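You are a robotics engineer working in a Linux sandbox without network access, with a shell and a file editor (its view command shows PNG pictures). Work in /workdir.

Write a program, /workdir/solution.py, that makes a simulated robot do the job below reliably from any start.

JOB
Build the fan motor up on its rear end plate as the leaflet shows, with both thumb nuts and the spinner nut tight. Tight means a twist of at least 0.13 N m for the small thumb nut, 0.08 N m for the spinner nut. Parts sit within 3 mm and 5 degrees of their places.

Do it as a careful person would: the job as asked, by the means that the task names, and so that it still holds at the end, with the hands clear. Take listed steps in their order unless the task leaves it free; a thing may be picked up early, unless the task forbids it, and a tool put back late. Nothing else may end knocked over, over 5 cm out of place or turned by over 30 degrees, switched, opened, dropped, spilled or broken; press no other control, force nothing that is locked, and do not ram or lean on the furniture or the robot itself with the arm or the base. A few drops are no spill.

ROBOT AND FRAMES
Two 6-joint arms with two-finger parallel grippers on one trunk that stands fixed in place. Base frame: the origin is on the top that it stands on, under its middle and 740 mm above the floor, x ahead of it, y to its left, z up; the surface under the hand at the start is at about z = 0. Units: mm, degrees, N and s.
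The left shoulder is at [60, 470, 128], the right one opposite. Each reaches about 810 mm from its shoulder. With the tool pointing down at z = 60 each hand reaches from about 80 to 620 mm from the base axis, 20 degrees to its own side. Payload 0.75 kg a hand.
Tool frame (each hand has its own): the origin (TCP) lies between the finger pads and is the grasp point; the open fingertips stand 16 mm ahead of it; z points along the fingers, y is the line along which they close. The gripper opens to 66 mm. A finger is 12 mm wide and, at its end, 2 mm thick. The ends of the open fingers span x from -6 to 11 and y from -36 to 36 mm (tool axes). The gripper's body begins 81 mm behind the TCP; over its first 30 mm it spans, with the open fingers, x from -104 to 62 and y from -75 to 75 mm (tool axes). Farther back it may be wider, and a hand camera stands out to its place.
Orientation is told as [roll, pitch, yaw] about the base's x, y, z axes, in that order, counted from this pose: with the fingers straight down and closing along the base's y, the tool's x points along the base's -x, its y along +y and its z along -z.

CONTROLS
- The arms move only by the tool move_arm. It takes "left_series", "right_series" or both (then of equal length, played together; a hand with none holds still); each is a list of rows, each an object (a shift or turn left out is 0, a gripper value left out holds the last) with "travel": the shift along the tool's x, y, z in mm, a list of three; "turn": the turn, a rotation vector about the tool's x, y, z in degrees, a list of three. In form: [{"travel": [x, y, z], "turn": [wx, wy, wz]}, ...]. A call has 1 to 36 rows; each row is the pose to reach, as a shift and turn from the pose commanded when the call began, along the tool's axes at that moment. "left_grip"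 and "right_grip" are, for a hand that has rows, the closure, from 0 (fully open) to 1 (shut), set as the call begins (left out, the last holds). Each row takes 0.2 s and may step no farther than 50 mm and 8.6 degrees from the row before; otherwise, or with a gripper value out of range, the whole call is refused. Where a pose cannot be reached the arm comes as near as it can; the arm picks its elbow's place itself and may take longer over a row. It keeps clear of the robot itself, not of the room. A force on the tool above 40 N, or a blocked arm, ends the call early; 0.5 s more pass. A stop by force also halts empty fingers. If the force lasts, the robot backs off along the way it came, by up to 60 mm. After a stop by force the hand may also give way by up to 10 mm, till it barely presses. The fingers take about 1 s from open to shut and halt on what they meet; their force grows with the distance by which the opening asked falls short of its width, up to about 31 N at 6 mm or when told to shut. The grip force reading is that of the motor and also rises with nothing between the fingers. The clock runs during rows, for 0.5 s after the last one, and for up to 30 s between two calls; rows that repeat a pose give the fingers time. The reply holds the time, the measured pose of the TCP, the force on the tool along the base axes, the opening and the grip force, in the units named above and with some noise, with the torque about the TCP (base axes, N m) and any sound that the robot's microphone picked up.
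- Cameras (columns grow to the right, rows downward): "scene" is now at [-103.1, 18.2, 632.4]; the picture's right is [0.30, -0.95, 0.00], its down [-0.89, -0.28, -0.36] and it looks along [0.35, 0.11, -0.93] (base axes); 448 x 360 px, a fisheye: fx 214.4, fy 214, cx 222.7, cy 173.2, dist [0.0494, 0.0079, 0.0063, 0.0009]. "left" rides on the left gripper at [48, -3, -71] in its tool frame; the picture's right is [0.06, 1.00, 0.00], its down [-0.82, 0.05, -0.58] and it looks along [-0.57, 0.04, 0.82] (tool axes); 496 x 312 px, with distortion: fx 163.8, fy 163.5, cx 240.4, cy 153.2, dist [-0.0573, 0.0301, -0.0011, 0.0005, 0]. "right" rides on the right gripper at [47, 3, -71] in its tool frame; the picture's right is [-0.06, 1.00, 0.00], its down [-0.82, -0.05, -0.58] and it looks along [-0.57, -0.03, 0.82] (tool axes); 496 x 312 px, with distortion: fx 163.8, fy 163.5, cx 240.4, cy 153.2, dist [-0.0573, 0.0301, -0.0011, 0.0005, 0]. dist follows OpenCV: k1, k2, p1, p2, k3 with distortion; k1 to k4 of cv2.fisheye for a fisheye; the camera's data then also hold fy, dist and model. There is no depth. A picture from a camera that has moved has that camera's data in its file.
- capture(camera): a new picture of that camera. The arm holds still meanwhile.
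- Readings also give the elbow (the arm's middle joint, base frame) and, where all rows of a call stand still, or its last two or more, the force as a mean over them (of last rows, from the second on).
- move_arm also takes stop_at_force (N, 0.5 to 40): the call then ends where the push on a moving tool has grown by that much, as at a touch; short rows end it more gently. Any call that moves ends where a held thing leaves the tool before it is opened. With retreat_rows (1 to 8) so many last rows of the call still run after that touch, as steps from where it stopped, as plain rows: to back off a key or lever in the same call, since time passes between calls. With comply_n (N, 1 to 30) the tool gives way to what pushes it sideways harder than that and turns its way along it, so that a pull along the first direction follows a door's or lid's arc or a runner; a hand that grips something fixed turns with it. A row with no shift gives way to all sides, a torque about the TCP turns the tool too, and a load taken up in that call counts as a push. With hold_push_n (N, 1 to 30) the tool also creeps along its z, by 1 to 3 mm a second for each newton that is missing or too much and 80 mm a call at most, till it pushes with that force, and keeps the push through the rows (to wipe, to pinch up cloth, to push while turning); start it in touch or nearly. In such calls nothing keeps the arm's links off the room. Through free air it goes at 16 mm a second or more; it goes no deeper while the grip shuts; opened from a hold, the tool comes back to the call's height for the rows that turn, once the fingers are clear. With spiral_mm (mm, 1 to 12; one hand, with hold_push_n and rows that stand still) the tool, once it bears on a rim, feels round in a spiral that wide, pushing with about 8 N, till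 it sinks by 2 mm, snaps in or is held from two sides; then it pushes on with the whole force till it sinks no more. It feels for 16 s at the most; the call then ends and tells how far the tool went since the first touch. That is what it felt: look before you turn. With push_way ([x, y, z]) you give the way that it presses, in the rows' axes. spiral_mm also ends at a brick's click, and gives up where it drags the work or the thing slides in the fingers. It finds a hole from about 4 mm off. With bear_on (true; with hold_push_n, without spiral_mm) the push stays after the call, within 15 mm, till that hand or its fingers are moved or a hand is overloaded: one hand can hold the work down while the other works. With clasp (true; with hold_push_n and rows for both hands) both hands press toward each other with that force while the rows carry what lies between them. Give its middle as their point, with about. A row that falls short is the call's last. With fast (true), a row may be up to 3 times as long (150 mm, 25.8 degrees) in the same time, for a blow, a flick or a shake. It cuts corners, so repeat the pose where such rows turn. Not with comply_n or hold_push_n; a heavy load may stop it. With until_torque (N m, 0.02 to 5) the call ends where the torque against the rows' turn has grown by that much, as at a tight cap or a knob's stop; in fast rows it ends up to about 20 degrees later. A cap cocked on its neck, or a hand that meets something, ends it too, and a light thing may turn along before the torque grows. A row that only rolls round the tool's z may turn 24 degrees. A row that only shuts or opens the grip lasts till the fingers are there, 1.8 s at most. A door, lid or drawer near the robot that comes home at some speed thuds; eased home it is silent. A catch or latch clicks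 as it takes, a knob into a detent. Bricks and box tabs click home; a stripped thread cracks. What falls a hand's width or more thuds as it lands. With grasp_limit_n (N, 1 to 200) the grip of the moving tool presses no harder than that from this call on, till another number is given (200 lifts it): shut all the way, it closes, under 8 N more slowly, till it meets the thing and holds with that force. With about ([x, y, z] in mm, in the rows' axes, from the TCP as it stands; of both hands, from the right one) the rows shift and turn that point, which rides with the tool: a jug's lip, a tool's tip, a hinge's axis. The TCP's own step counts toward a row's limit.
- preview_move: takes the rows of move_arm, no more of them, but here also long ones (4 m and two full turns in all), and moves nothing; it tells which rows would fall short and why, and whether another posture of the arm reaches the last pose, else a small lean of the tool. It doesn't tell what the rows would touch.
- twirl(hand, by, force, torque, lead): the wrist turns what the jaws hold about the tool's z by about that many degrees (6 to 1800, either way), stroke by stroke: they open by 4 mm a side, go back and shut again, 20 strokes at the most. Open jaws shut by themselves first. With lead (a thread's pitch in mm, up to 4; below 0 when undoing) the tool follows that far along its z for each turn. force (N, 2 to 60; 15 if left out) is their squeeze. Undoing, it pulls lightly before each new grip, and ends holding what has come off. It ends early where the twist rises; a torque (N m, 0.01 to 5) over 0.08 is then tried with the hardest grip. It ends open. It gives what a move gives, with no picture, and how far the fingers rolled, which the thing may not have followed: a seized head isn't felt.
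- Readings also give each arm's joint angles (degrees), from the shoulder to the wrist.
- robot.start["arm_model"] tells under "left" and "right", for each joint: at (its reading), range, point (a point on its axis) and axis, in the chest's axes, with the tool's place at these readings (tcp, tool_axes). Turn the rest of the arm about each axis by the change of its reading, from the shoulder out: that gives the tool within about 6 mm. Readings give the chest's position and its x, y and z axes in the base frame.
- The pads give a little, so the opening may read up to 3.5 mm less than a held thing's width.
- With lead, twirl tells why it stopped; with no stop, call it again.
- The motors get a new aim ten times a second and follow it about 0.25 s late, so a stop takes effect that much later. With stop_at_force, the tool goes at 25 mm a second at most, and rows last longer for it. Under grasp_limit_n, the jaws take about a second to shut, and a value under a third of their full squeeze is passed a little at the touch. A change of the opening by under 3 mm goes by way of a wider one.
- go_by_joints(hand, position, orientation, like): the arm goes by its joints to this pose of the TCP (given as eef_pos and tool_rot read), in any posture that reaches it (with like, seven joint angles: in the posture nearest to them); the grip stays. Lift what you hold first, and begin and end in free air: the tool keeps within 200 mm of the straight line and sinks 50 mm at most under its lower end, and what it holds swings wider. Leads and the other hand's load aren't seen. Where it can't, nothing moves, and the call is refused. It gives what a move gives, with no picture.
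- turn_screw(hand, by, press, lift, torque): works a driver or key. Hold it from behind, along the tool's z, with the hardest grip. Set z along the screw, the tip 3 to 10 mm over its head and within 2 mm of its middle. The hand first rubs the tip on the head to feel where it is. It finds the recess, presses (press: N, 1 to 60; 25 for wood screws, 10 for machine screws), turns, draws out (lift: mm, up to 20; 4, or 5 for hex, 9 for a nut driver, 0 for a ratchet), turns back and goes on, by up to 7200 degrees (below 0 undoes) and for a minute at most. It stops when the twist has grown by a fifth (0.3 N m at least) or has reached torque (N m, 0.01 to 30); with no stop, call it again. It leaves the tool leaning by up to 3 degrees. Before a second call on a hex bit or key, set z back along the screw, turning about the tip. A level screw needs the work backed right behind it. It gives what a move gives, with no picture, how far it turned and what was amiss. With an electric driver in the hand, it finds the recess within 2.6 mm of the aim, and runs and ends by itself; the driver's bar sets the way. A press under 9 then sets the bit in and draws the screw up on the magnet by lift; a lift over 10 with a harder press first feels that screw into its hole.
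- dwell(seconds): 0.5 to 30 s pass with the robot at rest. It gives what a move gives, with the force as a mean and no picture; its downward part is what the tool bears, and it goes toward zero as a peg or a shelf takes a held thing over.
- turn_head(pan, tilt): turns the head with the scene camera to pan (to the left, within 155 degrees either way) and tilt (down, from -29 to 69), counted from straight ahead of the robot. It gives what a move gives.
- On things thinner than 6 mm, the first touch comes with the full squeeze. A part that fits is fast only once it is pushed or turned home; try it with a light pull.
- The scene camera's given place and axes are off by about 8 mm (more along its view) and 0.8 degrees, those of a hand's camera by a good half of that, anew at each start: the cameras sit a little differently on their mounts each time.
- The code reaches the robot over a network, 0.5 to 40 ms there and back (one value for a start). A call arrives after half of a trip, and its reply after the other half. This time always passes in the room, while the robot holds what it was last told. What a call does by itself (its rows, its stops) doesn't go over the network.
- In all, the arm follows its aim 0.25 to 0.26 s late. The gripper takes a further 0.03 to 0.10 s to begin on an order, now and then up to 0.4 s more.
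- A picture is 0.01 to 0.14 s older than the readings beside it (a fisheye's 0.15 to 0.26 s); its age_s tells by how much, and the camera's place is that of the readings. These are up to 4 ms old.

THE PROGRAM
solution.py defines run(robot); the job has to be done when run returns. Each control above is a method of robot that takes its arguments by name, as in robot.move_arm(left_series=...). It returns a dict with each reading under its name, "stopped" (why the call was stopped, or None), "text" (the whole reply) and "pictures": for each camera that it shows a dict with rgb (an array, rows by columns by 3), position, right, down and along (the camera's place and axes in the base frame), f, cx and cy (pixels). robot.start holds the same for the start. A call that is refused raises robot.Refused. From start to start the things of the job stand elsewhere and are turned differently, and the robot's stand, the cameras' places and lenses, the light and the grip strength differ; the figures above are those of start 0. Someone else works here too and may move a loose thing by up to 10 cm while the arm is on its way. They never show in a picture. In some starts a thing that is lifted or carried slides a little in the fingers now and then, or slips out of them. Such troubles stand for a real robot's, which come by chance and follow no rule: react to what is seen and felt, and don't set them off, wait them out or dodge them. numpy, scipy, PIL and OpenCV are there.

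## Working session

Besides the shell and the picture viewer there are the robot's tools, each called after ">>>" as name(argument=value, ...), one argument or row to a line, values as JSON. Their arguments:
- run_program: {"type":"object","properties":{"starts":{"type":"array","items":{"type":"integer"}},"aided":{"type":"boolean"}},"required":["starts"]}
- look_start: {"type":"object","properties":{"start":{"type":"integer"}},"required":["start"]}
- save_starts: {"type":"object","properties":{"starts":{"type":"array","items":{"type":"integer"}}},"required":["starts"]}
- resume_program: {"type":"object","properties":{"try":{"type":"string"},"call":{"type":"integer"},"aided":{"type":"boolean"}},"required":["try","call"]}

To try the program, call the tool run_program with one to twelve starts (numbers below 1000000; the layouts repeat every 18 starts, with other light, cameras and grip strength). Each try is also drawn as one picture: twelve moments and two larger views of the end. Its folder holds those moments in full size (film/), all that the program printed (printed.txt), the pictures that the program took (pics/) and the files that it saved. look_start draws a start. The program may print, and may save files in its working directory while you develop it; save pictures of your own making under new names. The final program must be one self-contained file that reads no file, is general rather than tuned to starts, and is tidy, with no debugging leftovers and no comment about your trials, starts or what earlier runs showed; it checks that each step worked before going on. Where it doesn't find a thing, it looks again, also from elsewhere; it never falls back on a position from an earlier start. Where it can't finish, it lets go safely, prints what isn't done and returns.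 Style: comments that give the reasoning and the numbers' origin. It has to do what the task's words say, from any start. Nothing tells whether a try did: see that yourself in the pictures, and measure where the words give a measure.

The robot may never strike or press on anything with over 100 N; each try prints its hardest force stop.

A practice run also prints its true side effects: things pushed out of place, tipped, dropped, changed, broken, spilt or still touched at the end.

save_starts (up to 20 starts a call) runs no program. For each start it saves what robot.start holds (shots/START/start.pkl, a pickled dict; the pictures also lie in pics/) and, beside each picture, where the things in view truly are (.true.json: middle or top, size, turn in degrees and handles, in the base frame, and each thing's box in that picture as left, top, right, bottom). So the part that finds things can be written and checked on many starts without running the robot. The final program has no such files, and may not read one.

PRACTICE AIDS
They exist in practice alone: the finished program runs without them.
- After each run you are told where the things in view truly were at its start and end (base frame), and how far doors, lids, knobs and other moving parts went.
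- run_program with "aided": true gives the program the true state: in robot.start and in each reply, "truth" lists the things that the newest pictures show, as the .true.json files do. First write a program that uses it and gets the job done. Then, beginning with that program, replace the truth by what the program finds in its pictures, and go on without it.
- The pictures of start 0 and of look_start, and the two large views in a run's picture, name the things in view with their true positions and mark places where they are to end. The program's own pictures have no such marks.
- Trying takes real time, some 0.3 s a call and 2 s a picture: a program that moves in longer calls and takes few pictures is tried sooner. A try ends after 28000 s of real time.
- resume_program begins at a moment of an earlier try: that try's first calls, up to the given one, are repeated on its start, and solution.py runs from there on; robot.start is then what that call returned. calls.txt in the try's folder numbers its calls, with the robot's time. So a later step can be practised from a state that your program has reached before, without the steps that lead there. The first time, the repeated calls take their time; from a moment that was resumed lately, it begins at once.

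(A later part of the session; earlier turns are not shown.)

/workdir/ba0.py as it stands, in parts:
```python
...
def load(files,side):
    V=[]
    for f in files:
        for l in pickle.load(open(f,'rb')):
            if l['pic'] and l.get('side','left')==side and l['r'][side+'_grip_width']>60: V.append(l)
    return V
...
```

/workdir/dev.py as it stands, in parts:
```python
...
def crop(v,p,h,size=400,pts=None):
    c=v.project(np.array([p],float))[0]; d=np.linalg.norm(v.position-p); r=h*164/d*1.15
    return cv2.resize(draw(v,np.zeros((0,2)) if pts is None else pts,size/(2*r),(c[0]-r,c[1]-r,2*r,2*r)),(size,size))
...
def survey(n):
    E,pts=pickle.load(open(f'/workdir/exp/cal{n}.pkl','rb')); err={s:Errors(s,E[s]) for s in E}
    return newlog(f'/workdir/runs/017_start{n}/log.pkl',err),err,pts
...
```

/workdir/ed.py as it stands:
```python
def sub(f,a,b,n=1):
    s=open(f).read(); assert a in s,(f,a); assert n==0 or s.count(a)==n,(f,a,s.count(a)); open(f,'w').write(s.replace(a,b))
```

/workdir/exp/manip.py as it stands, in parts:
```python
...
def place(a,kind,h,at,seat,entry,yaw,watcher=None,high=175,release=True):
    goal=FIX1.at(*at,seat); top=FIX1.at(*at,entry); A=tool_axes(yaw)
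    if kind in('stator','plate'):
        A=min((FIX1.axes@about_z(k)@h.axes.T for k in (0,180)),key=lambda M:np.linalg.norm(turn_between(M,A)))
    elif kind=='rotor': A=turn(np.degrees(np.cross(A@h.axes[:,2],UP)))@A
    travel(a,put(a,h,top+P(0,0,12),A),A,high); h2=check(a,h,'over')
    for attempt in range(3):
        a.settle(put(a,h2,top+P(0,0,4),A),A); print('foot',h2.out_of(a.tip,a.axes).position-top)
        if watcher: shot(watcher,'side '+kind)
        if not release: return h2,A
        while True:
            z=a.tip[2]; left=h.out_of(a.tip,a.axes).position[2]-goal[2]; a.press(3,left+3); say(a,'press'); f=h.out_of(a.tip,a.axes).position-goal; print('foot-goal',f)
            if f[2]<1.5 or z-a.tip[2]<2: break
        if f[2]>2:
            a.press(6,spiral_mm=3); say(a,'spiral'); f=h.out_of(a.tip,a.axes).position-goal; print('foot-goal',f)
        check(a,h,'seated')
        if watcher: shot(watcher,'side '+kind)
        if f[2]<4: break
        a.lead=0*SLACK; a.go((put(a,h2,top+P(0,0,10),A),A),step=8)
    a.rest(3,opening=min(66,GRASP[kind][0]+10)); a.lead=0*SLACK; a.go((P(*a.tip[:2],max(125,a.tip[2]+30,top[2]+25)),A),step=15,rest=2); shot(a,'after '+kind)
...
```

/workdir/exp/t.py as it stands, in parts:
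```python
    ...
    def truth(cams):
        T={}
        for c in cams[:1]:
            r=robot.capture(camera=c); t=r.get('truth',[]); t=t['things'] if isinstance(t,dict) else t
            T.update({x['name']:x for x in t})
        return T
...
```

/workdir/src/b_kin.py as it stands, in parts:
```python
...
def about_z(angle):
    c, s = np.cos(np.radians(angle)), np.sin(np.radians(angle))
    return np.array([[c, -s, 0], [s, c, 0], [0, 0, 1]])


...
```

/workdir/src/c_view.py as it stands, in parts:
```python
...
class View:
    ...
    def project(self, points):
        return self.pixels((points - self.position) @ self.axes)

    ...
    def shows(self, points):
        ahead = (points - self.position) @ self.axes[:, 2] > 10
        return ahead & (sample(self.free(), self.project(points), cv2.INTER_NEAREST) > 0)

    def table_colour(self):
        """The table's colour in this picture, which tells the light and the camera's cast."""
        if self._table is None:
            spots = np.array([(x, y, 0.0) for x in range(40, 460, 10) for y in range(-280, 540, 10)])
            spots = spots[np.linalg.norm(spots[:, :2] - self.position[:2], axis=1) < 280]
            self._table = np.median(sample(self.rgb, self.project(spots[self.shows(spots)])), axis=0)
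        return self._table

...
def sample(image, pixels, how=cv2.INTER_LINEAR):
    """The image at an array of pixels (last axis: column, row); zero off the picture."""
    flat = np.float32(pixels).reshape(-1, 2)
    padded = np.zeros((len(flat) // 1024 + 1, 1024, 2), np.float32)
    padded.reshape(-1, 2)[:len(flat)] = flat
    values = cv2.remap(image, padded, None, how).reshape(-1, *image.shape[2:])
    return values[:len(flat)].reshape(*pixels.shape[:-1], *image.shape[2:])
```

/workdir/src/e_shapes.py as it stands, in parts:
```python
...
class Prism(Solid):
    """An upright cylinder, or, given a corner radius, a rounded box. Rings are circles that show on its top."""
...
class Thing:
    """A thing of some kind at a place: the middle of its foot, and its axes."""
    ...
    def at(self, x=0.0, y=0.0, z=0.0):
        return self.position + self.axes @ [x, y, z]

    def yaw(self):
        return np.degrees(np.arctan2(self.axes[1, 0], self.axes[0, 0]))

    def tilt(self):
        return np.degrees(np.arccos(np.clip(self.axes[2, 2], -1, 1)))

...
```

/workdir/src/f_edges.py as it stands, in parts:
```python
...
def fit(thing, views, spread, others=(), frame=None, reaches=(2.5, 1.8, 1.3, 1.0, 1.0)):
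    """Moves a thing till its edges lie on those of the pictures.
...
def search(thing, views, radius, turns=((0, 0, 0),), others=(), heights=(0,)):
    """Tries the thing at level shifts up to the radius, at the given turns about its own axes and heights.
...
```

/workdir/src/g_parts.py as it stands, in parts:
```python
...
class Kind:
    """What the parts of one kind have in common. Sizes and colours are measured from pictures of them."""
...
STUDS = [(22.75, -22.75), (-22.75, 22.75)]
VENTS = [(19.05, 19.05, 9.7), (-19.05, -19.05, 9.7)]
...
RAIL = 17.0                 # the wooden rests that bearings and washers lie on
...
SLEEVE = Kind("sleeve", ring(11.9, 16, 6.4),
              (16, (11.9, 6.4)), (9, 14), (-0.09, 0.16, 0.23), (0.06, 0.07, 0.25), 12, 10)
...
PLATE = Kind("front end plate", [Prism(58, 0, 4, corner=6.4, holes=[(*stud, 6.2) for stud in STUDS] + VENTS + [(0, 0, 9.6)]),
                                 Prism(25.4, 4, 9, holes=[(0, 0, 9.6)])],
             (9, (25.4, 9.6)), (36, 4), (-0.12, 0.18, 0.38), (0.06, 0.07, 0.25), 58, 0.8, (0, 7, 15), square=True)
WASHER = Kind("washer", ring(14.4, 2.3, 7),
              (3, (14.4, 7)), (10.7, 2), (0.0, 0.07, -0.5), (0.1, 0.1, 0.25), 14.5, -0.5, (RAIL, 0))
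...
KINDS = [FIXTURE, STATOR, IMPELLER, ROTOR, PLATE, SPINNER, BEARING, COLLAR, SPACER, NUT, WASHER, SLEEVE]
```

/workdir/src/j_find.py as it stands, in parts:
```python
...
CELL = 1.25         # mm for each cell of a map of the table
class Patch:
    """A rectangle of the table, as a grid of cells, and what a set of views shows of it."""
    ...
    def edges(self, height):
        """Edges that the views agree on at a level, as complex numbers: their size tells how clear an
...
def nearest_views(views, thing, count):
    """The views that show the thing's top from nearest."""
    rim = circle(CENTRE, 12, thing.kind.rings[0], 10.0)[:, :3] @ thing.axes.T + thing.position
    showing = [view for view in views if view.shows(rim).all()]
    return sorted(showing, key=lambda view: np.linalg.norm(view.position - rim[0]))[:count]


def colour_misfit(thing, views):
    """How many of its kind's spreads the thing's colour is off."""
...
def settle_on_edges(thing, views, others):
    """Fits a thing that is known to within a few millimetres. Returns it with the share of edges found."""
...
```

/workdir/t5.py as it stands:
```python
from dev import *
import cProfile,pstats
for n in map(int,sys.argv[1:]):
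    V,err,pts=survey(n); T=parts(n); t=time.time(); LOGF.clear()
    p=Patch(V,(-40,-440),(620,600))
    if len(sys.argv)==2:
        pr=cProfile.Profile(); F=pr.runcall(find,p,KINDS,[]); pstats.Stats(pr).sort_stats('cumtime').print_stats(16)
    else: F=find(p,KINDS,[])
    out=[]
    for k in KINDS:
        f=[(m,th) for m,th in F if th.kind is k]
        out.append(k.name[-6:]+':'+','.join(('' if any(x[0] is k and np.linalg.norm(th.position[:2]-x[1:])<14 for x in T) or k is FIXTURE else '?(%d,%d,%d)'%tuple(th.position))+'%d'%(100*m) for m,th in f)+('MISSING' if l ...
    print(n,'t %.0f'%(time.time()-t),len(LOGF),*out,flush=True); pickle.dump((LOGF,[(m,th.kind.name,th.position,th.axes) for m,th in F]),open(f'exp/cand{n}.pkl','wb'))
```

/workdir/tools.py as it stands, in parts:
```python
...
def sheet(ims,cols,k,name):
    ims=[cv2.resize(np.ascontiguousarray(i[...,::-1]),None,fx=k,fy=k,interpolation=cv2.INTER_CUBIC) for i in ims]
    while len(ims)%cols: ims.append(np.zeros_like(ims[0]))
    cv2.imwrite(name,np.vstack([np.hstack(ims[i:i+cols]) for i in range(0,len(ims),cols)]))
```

```bash
cd /workdir && python - <<'E'
from ed import sub
sub('src/c_view.py','''            spots = spots[np.linalg.norm(spots[:, :2] - self.position[:2], axis=1) < 280]
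            self._table = np.median(sample(self.rgb, self.project(spots[self.shows(spots)])), axis=0)
''','''            order = np.argsort(np.linalg.norm(spots - self.position, axis=1) + 1e4 * ~self.shows(spots))
            self._table = np.median(sample(self.rgb, self.project(spots[order[:500]])), axis=0)
''')
E
cat > t6.py <<'E'
from dev import *
BY={k.name:k for k in KINDS}; rng=np.random.default_rng(0); R={}
for n in map(int,sys.argv[1:]):
    V,err,pts=survey(n); F=[Thing(BY[k],p,A) for m,k,p,A in pickle.load(open(f'exp/cand{n}.pkl','rb'))[1] if m>.47 or BY[k].large]
    for th in F:
        oth=[o for o in F if o is not th and np.linalg.norm(o.position-th.position)<150]
        for v in nearest_views(V,th,7):
            if np.linalg.norm(v.position-th.position)>330: continue
            a=rng.uniform(0,360); fake=Thing(th.kind,th.position+about_z(a)[:,0]*rng.uniform(40,70),th.axes)
            for tag,t in(('true',th),('gone',fake)):
                if not nearest_views([v],t,1) or len(t.edges(v,oth)[0])<.6*len(t.edges(v)[0]): continue
                s,sc=search(t,[v],3,others=oth); R.setdefault((th.kind.name,tag),[]).append((sc,fit(s,[v],[1,1,0,0,0,0],oth,reaches=(1.5,1))[1],colour_misfit(s,[v])))
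    p=Patch(V,(200,0),(540,400))
    for th in F:
        if th.kind is WASHER:
            c=np.int32((th.position[:2]-p.low)/CELL); e=p.edges(RAIL)[c[0]-14:c[0]+15,c[1]-14:c[1]+15]; r=np.hypot(*np.mgrid[-14:15,-14:15])*CELL
            z=e[(r>9)&(r<17)].mean(); print(n,'washer',th.position,'across rail %.0f strength %.2f'%(np.degrees(np.angle(z))/2,abs(z)),[t['yaw'] for t in truth(n) if 'washer' in t['name']][:1])
for k in KINDS:
    print(k.name,*['\n  %s n%d score %s share %s col %s'%((tag,len(R[k.name,tag]))+tuple(np.percentile(np.array(R[k.name,tag])[:,i],[2,10,50,90,98]) for i in range(3))) for tag in('true','gone') if (k.name,tag) in R])
E
export OMP_NUM_THREADS=1 OPENBLAS_NUM_THREADS=1; (python t5.py 9 12 17 6 > /tmp/a.txt &  python t6.py 0 1 2 4 10 13 14 16 > /tmp/b.txt; wait); cat /tmp/a.txt /tmp/b.txt
```

```text
9 t 31 97  plate:74 stator:56 peller:93 rotor:51  plate:68 er nut:83 earing:65,62 collar:?(135,36,0)84 spacer:50 mb nut:76,53,?(419,236,1)34,?(419,188,0)31 washer:?(390,-408,15)43,?(275,-408,17)36,?(216,-421,0)28 sleeve:79,68,68,?(59,62,-1)61
12 t 23 101  plate:66 stator:42 peller:82 rotor:64  plate:78 er nut:80 earing:52,45 collar:?(98,8,0)83 spacer:62 mb nut:?(166,162,0)73,72 washer:69,68,?(519,297,16)43 sleeve:75,?(155,76,0)65,63MISSING
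17 t 27 107  plate:67 stator:53 peller:92 rotor:36  plate:76 er nut:80 earing:58,46 collar:53 spacer:55 mb nut:52,44 washer:?(204,-418,1)35MISSING sleeve:71,66,65,42,?(510,20,0)28
6 t 31 99  plate:67 stator:57 peller:85 rotor:57  plate:77 er nut:75 earing:63,62,?(521,242,16)28 collar:82 spacer:59 mb nut:67MISSING washer:77,72 sleeve:73,?(61,206,0)70,70,64
0 washer [330.88 267.44  18.2 ] across rail -58 strength 0.13 [-69.0]
0 washer [364.41 280.29  18.2 ] across rail -68 strength 0.19 [-69.0]
1 washer [413.37 297.96  17.49] across rail 67 strength 0.19 [-118.0]
1 washer [445.44 281.56  16.8 ] across rail 58 strength 0.11 [-118.0]
2 washer [401.74 244.72  15.64] across rail 88 strength 0.20 [-92.0]
2 washer [365.95 245.62  15.84] across rail -90 strength 0.20 [-92.0]
4 washer [396.89 258.66  17.21] across rail -87 strength 0.19 [-92.0]
4 washer [432.69 257.86  17.14] across rail 87 strength 0.21 [-92.0]
10 washer [383.18 343.22  16.56] across rail -74 strength 0.12 []
10 washer [349.06 333.81  17.64] across rail -69 strength 0.18 []
13 washer [342.61 228.03  16.76] across rail 87 strength 0.20 [-94.0]
13 washer [378.4  225.98  16.22] across rail 90 strength 0.19 [-94.0]
14 washer [363.73 105.64  14.72] across rail -62 strength 0.20 [-64.0]
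14 washer [331.45  89.58  15.25] across rail -58 strength 0.18 [-64.0]
16 washer [319.7  269.24  16.36] across rail 31 strength 0.01 [-78.0]
rear end plate 
  true n56 score [0.59 0.63 0.68 0.72 0.77] share [0.6  0.62 0.7  0.76 0.8 ] col [0.28 0.36 0.77 1.27 1.71] 
  gone n46 score [0.1  0.11 0.18 0.24 0.25] share [0.05 0.08 0.12 0.15 0.22] col [1.22 1.88 3.04 4.32 4.64]
stator 
  true n44 score [0.5  0.52 0.59 0.64 0.68] share [0.47 0.52 0.56 0.63 0.68] col [0.25 0.28 0.62 1.34 2.04] 
  gone n39 score [0.09 0.1  0.13 0.21 0.24] share [0.03 0.04 0.08 0.14 0.17] col [3.47 3.58 4.14 4.64 4.76]
impeller 
  true n52 score [0.56 0.6  0.71 0.79 0.82] share [0.58 0.64 0.79 0.95 1.  ] col [0.23 0.33 0.81 1.54 2.32] 
  gone n38 score [0.08 0.1  0.16 0.28 0.36] share [0.   0.02 0.09 0.23 0.31] col [0.47 1.   2.6  4.16 4.33]
rotor 
  true n47 score [0.38 0.46 0.56 0.62 0.69] share [0.36 0.41 0.56 0.73 0.78] col [0.21 0.34 0.6  1.06 2.36] 
  gone n32 score [0.06 0.06 0.09 0.21 0.34] share [0.   0.   0.05 0.15 0.27] col [0.37 0.87 2.91 3.37 6.36]
front end plate 
  true n54 score [0.61 0.69 0.75 0.81 0.83] share [0.64 0.69 0.8  0.92 0.94] col [0.15 0.33 0.88 1.57 1.79] 
  gone n47 score [0.08 0.09 0.13 0.21 0.25] share [0.02 0.04 0.09 0.18 0.21] col [1.99 2.64 3.67 4.75 5.87]
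spinner nut 
  true n54 score [0.62 0.64 0.73 0.81 0.83] share [0.46 0.62 0.81 0.91 0.98] col [0.24 0.4  0.82 1.42 1.64] 
  gone n40 score [0.06 0.07 0.1  0.18 0.24] share [0.   0.   0.03 0.17 0.19] col [2.36 3.39 3.87 4.2  4.35]
bearing 
  true n105 score [0.45 0.53 0.65 0.79 0.85] share [0.37 0.42 0.55 0.76 0.87] col [0.15 0.3  0.65 1.36 1.61] 
  gone n83 score [0.04 0.05 0.09 0.23 0.45] share [0.   0.   0.02 0.17 0.28] col [1.54 2.31 2.83 3.21 4.65]
blue collar 
  true n49 score [0.62 0.66 0.72 0.77 0.79] share [0.71 0.77 0.87 0.94 1.  ] col [0.25 0.62 1.1  1.88 2.15] 
  gone n39 score [0.05 0.07 0.11 0.26 0.36] share [0.   0.   0.07 0.23 0.36] col [4.48 4.93 5.09 5.51 6.44]
red spacer 
  true n31 score [0.59 0.61 0.65 0.72 0.74] share [0.49 0.51 0.61 0.77 0.85] col [0.23 0.33 0.61 1.31 1.6 ] 
  gone n26 score [0.04 0.06 0.09 0.19 0.22] share [0.   0.   0.01 0.13 0.28] col [3.28 3.32 3.53 3.72 3.99]
thumb nut 
  true n99 score [0.51 0.61 0.71 0.83 0.87] share [0.61 0.67 0.77 0.86 0.98] col [0.26 0.42 0.88 2.68 3.76] 
  gone n81 score [0.04 0.06 0.1  0.18 0.33] share [0.   0.   0.02 0.16 0.33] col [1.96 2.4  2.51 2.7  3.41]
washer 
  true n96 score [0.46 0.53 0.66 0.77 0.81] share [0.44 0.57 0.73 0.93 0.98] col [0.39 0.61 1.51 2.5  3.16] 
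  gone n74 score [0.05 0.07 0.16 0.29 0.32] share [0.   0.   0.12 0.26 0.35] col [0.82 1.23 1.96 3.05 3.67]
sleeve 
  true n202 score [0.47 0.57 0.67 0.77 0.82] share [0.47 0.57 0.71 0.83 0.92] col [0.15 0.28 0.63 1.14 1.92] 
  gone n152 score [0.04 0.05 0.1  0.22 0.34] share [0.   0.   0.03 0.17 0.28] col [1.15 2.47 2.96 4.02 6.11]
```

```bash
cd /workdir && cat > t6.py <<'E'
from dev import *
V,err,pts=survey(12); th=Thing(SLEEVE,(519,297,0)); vs=nearest_views(V,th,6)
print([round(np.linalg.norm(v.position-th.position)) for v in vs], colour_misfit(th,vs), settle_on_edges(th,vs,[])[1],[c for c in pickle.load(open('exp/cand12.pkl','rb'))[0] if np.linalg.norm(c[3][:2]-(519,297))<12])
ims=[crop(v,(519,297,10),40,250) for v in vs[:4]]
BY={k.name:k for k in KINDS}
for n in (2,12,13,0):
    V,err,pts=survey(n); th=[Thing(BY[k],p,A) for m,k,p,A in pickle.load(open(f'exp/cand{n}.pkl','rb'))[1] if BY[k] is PLATE][0]
    vs=nearest_views(V,th,12); print(n,th.position,th.tilt())
    if n!=0:
      for T,B in [(3,9),(4,8),(4,9),(4,10),(5,9),(3,8),(2.5,9),(3,7),(4,7)]:
        k=Kind('p',[Prism(58,0,T,corner=6.4,holes=[(*s,6.2) for s in STUDS]+VENTS+[(0,0,9.6)]),Prism(25.4,T,B,holes=[(0,0,9.6)])],*[None]*4)
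        t,sh=fit(Thing(k,th.position*[1,1,0]+[0,0,1],about_z(th.yaw())),vs,[2,2,2,0,0,2],reaches=(2,1.5,1,1,1)); print('   ',T,B,'z %.1f share %.3f'%(t.position[2],sh))
    v=min(vs[:8],key=lambda v:(v.position[2])/np.linalg.norm(v.position-th.position)); ims.append(crop(v,th.at(z=4),40,250))
sheet(ims,4,1.2,'v/a.png')
E
python t6.py
```

```text
[316, 320, 359, 409, 413, 438] 3.490624758090204 0.366120218579235 [('red spacer', np.float32(0.48157966), np.float64(0.16841916042950744), array([522.13, 298.24,   1.64])), ('thumb nut', np.float32(0.3825702), np.float64(0.1925773535465713), array([522.35, 297.62,   1.78])), ('washer', np.float32(0.5120344), np.float64(0.43998322086102476), array([519.45, 297.82,  16.77])), ('washer', np.float32(0.26587343), np.float64(0.23027168904551526), array([521.13, 302.16,   0.8 ])), ('sleeve', np.float32(0.54901016), np.float64(0.4112856063458823), array([520.93, 298.6 ,   0.7 ]))]
2 [218.8  334.88   1.34] 1.0259342126703639
    3 9 z 1.9 share 0.691
    4 8 z 0.9 share 0.689
    4 9 z 0.8 share 0.676
    4 10 z 0.8 share 0.659
    5 9 z -0.2 share 0.667
    3 8 z 2.0 share 0.706
    2.5 9 z 2.4 share 0.712
    3 7 z 2.0 share 0.721
    4 7 z 1.0 share 0.696
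12 [291.34 305.06   2.85] 0.8396714733686065
    3 9 z 3.7 share 0.745
    4 8 z 2.6 share 0.728
    4 9 z 2.5 share 0.719
    4 10 z 2.5 share 0.700
    5 9 z 1.4 share 0.714
    3 8 z 3.7 share 0.763
    2.5 9 z 4.3 share 0.763
    3 7 z 3.8 share 0.773
    4 7 z 2.7 share 0.737
13 [357.12 337.3    0.93] 0.84879019902689
    3 9 z 2.3 share 0.770
    4 8 z 1.2 share 0.768
    4 9 z 1.1 share 0.752
    4 10 z 1.2 share 0.736
    5 9 z 0.1 share 0.757
    3 8 z 2.2 share 0.784
    2.5 9 z 2.8 share 0.790
    3 7 z 2.3 share 0.799
    4 7 z 1.3 share 0.772
0 [373.02 105.06   6.23] 6.40369021359519
```

View /workdir/v/a.png

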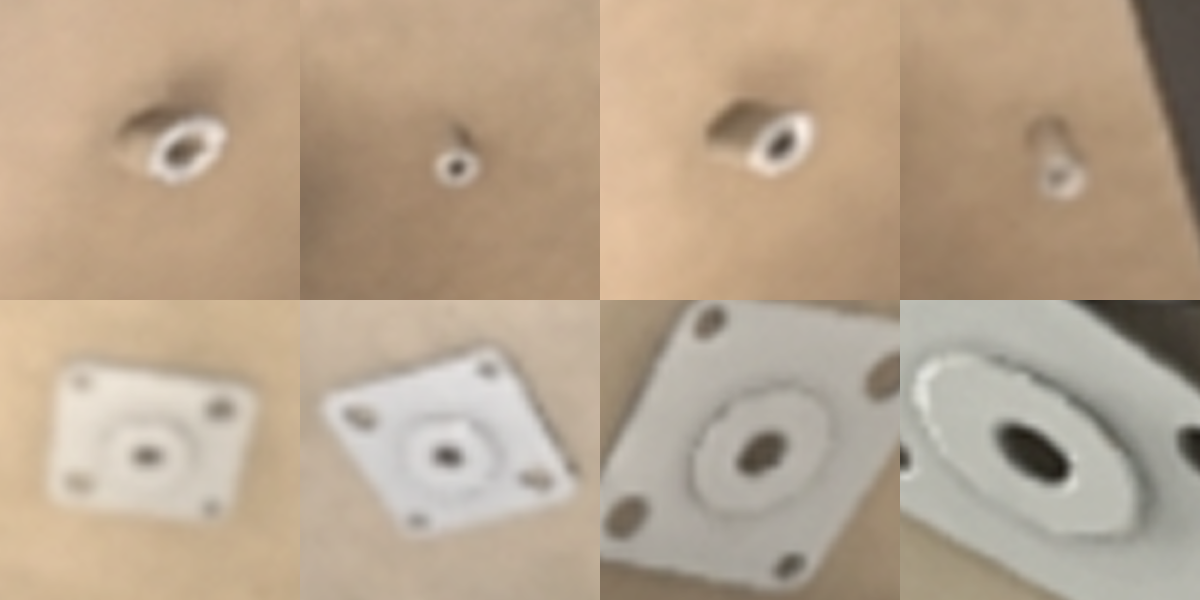

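```bash
cd /workdir && sed -n 184p runs/015_start1/printed.txt | tail -c 200; sed -n 183,184p runs/015_start1/printed.txt | cut -c1-60; grep -v "^[0-9]\|^tighten\|^shut\|^lifted\|^held\|^over\|^seated\|^$" runs/015_start1/printed.txt | sed 's/ tip \[.*F / /; s/ w [0-9.]* [0-9.]* t [0-9.]*//; s/\[[-0-9. ]*\] [-0-9.e]* score/score/; s/(left hand).*;//' | tr -s ' ' | tr '\n' '|' | sed 's/the commanded pose is now the measured one//g; s/press \[[-0-9., ]*\]//g; s/foot-goal/g/g' | cut -c1-3200; echo; for r in 011 016 019 020; do grep -m3 "foot-goal" runs/${r}_start1/printed.txt | tr '\n' ' '; echo; done
```

```text
8 m0.12 44:67 m0.11 45:67 m0.11 46:67 m0.13 47:67 m0.08 48:67 m0.04 49:67 m0.07 50:67 m0.07 51:67 m0.10 52:67 m0.12 53:67 m0.08 54:67 m0.05 55:68 m0.15 56:67 m0.14 57:68 m0.07 58:67 m0.03 59:67 m0.13
56 w 16.5 off [-0.01  0.07 -0.33] [1.6, -4.7, -0.6] t 937.3 
0:68 m0.15 1:67 m0.06 2:67 m0.07 3:67 m0.09 4:67 m0.09 5:67 
bearing score 0.67 share 0.74|foot [-0.18 0.03 3.71]| |g [ 0.06 -0.25 -0.31]|sleeve score 0.65 share 0.81|foot [-0.04 -0.57 4.81]| |g [ 0.19 -0.4 36.45]| |g [ 0.07 -0.51 18.8 ]| |g [ 0.2 -0.12 7.95]| |g [ 0.08 -0.37 -0.07]|sleeve score 0.66 share 0.84|foot [0.5 0.51 5.29]| |g [-0.51 0.7 20.76]| |g [-0.23 0.31 2.99]| |g [-0.39 0.38 0.36]|stator score 0.53 share 0.48|foot [-0.06 0.29 5.11]| |g [ 0.03 0.53 12.41]| |g [ 0.19 0.32 -0.52]|rotor score 0.54 share 0.50|foot [-0.8 -0.17 4.49]| |g [-1.22 -0.88 8.33]| |g [-1.41 -0.87 -0.3 ]|spacer score 0.65 share 0.89|foot [0.09 0.3 4.57]| |g [-0.08 -0.52 16.07]| |g [-0.23 -0.81 -0.5 ]|bearing score 0.66 share 0.73|foot [-0.47 0.06 2.93]| |g [-1.48 -0.29 13.05]| |g [-1.23 -0.8 -0.92]|sleeve score 0.70 share 0.76|foot [-0.09 -0.39 5.2 ]| |g [ 0.03 -0.53 5.92]| |g [ 0.21 -0.89 0.16]|sleeve score 0.72 share 0.83|down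 [1.0, 1.3, 5.0] |foot [176.02 -5.3 0.96] tilt 1.9205410364203161|sleeve score 0.70 share 0.79|foot [-0.44 -0.56 3.4 ]| |g [-0.01 -0.41 26.75]| |g [-0. -0.19 16.51]| |g [-0.09 -0.28 8.48]| |g [ 0.02 -0.36 2.76]| |g [ 0.02 -0.16 0.05]|plate score 0.78 share 0.79|foot [ 0.04 -0.02 3.03]| |g [ 0.01 -0.37 13.69]| |g [-0.11 -0.55 1.16]|washer score 0.64 share 0.67|foot [-0.26 -0.54 3.79]| |g [ 0.29 -0.48 6.17]| |g [ 0.52 -1.13 1.52]| |g [ 0.4 -0.92 1.64]|washer score 0.60 share 0.66|foot [0.19 0.11 4.38]| |g [-0.01 0.14 5.84]| |g [ 0.12 -0.27 3.31]| |g [ 0. -0.05 3.43]|spiral [-0.9, -4.3, 7.3] |g [0.56 0.64 3.29]|nut score 0.69 share 0.69|foot [ 0.27 -0.38 4.85]|nut on [0.5, 0.3, 7.6] |nut score 0.53 share 0.65|down [0.5, 0.5, 5.2] |foot [175.74 -4.06 0.99] tilt 2.2874089376759175|nut score 0.70 share 0.68|foot [-1.86 -0.77 3.16]|nut on [-0.2, 0.6, 10.0] |collar score 0.65 share 0.82|down [0.5, 0.4, 5.2] |foot [175.11 -5.42 1.03] tilt 1.699417645551568|collar score 0.70 share 0.85|foot [ 0.38 -0. 5.19]| |g [-0.33 -0.7 6.09]| |g [ 0.05 -1.02 -2.47]|impeller score 0.54 share 0.64|down [0.9, 1.1, 6.2] |foot [190.99 50.76 0.91] tilt 2.8896964591292473|impeller score 0.61 share 0.47|foot [-0.09 -0.43 2.96]| |g [-0.14 -1.35 3.99]| |g [ 0.06 -2.03 -1.24]|spinner score 0.67 share 0.72|foot [-0.05 0.35 5.17]|spinner on [0.8, -0.9, 11.1] |[ 0.73 -1.09 117.23]|

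foot-goal [0.03 0.11 1.35] foot-goal [0.17 0.22 8.56] foot-goal [0.18 0.44 0.03] 
foot-goal [0.01 0.01 0.86] foot-goal [-0.4  -1.41  0.92] foot-goal [-0.59  0.03  4.21] 
foot-goal [-0.16  0.52  1.7 ] foot-goal [-0.16  0.52  1.8 ] foot-goal [-0.2  -0.86  4.13] 
foot-goal [0.16 0.33 0.46] foot-goal [ 0.55 -0.16 -0.24] foot-goal [-1.28 -1.35 38.48] 
```

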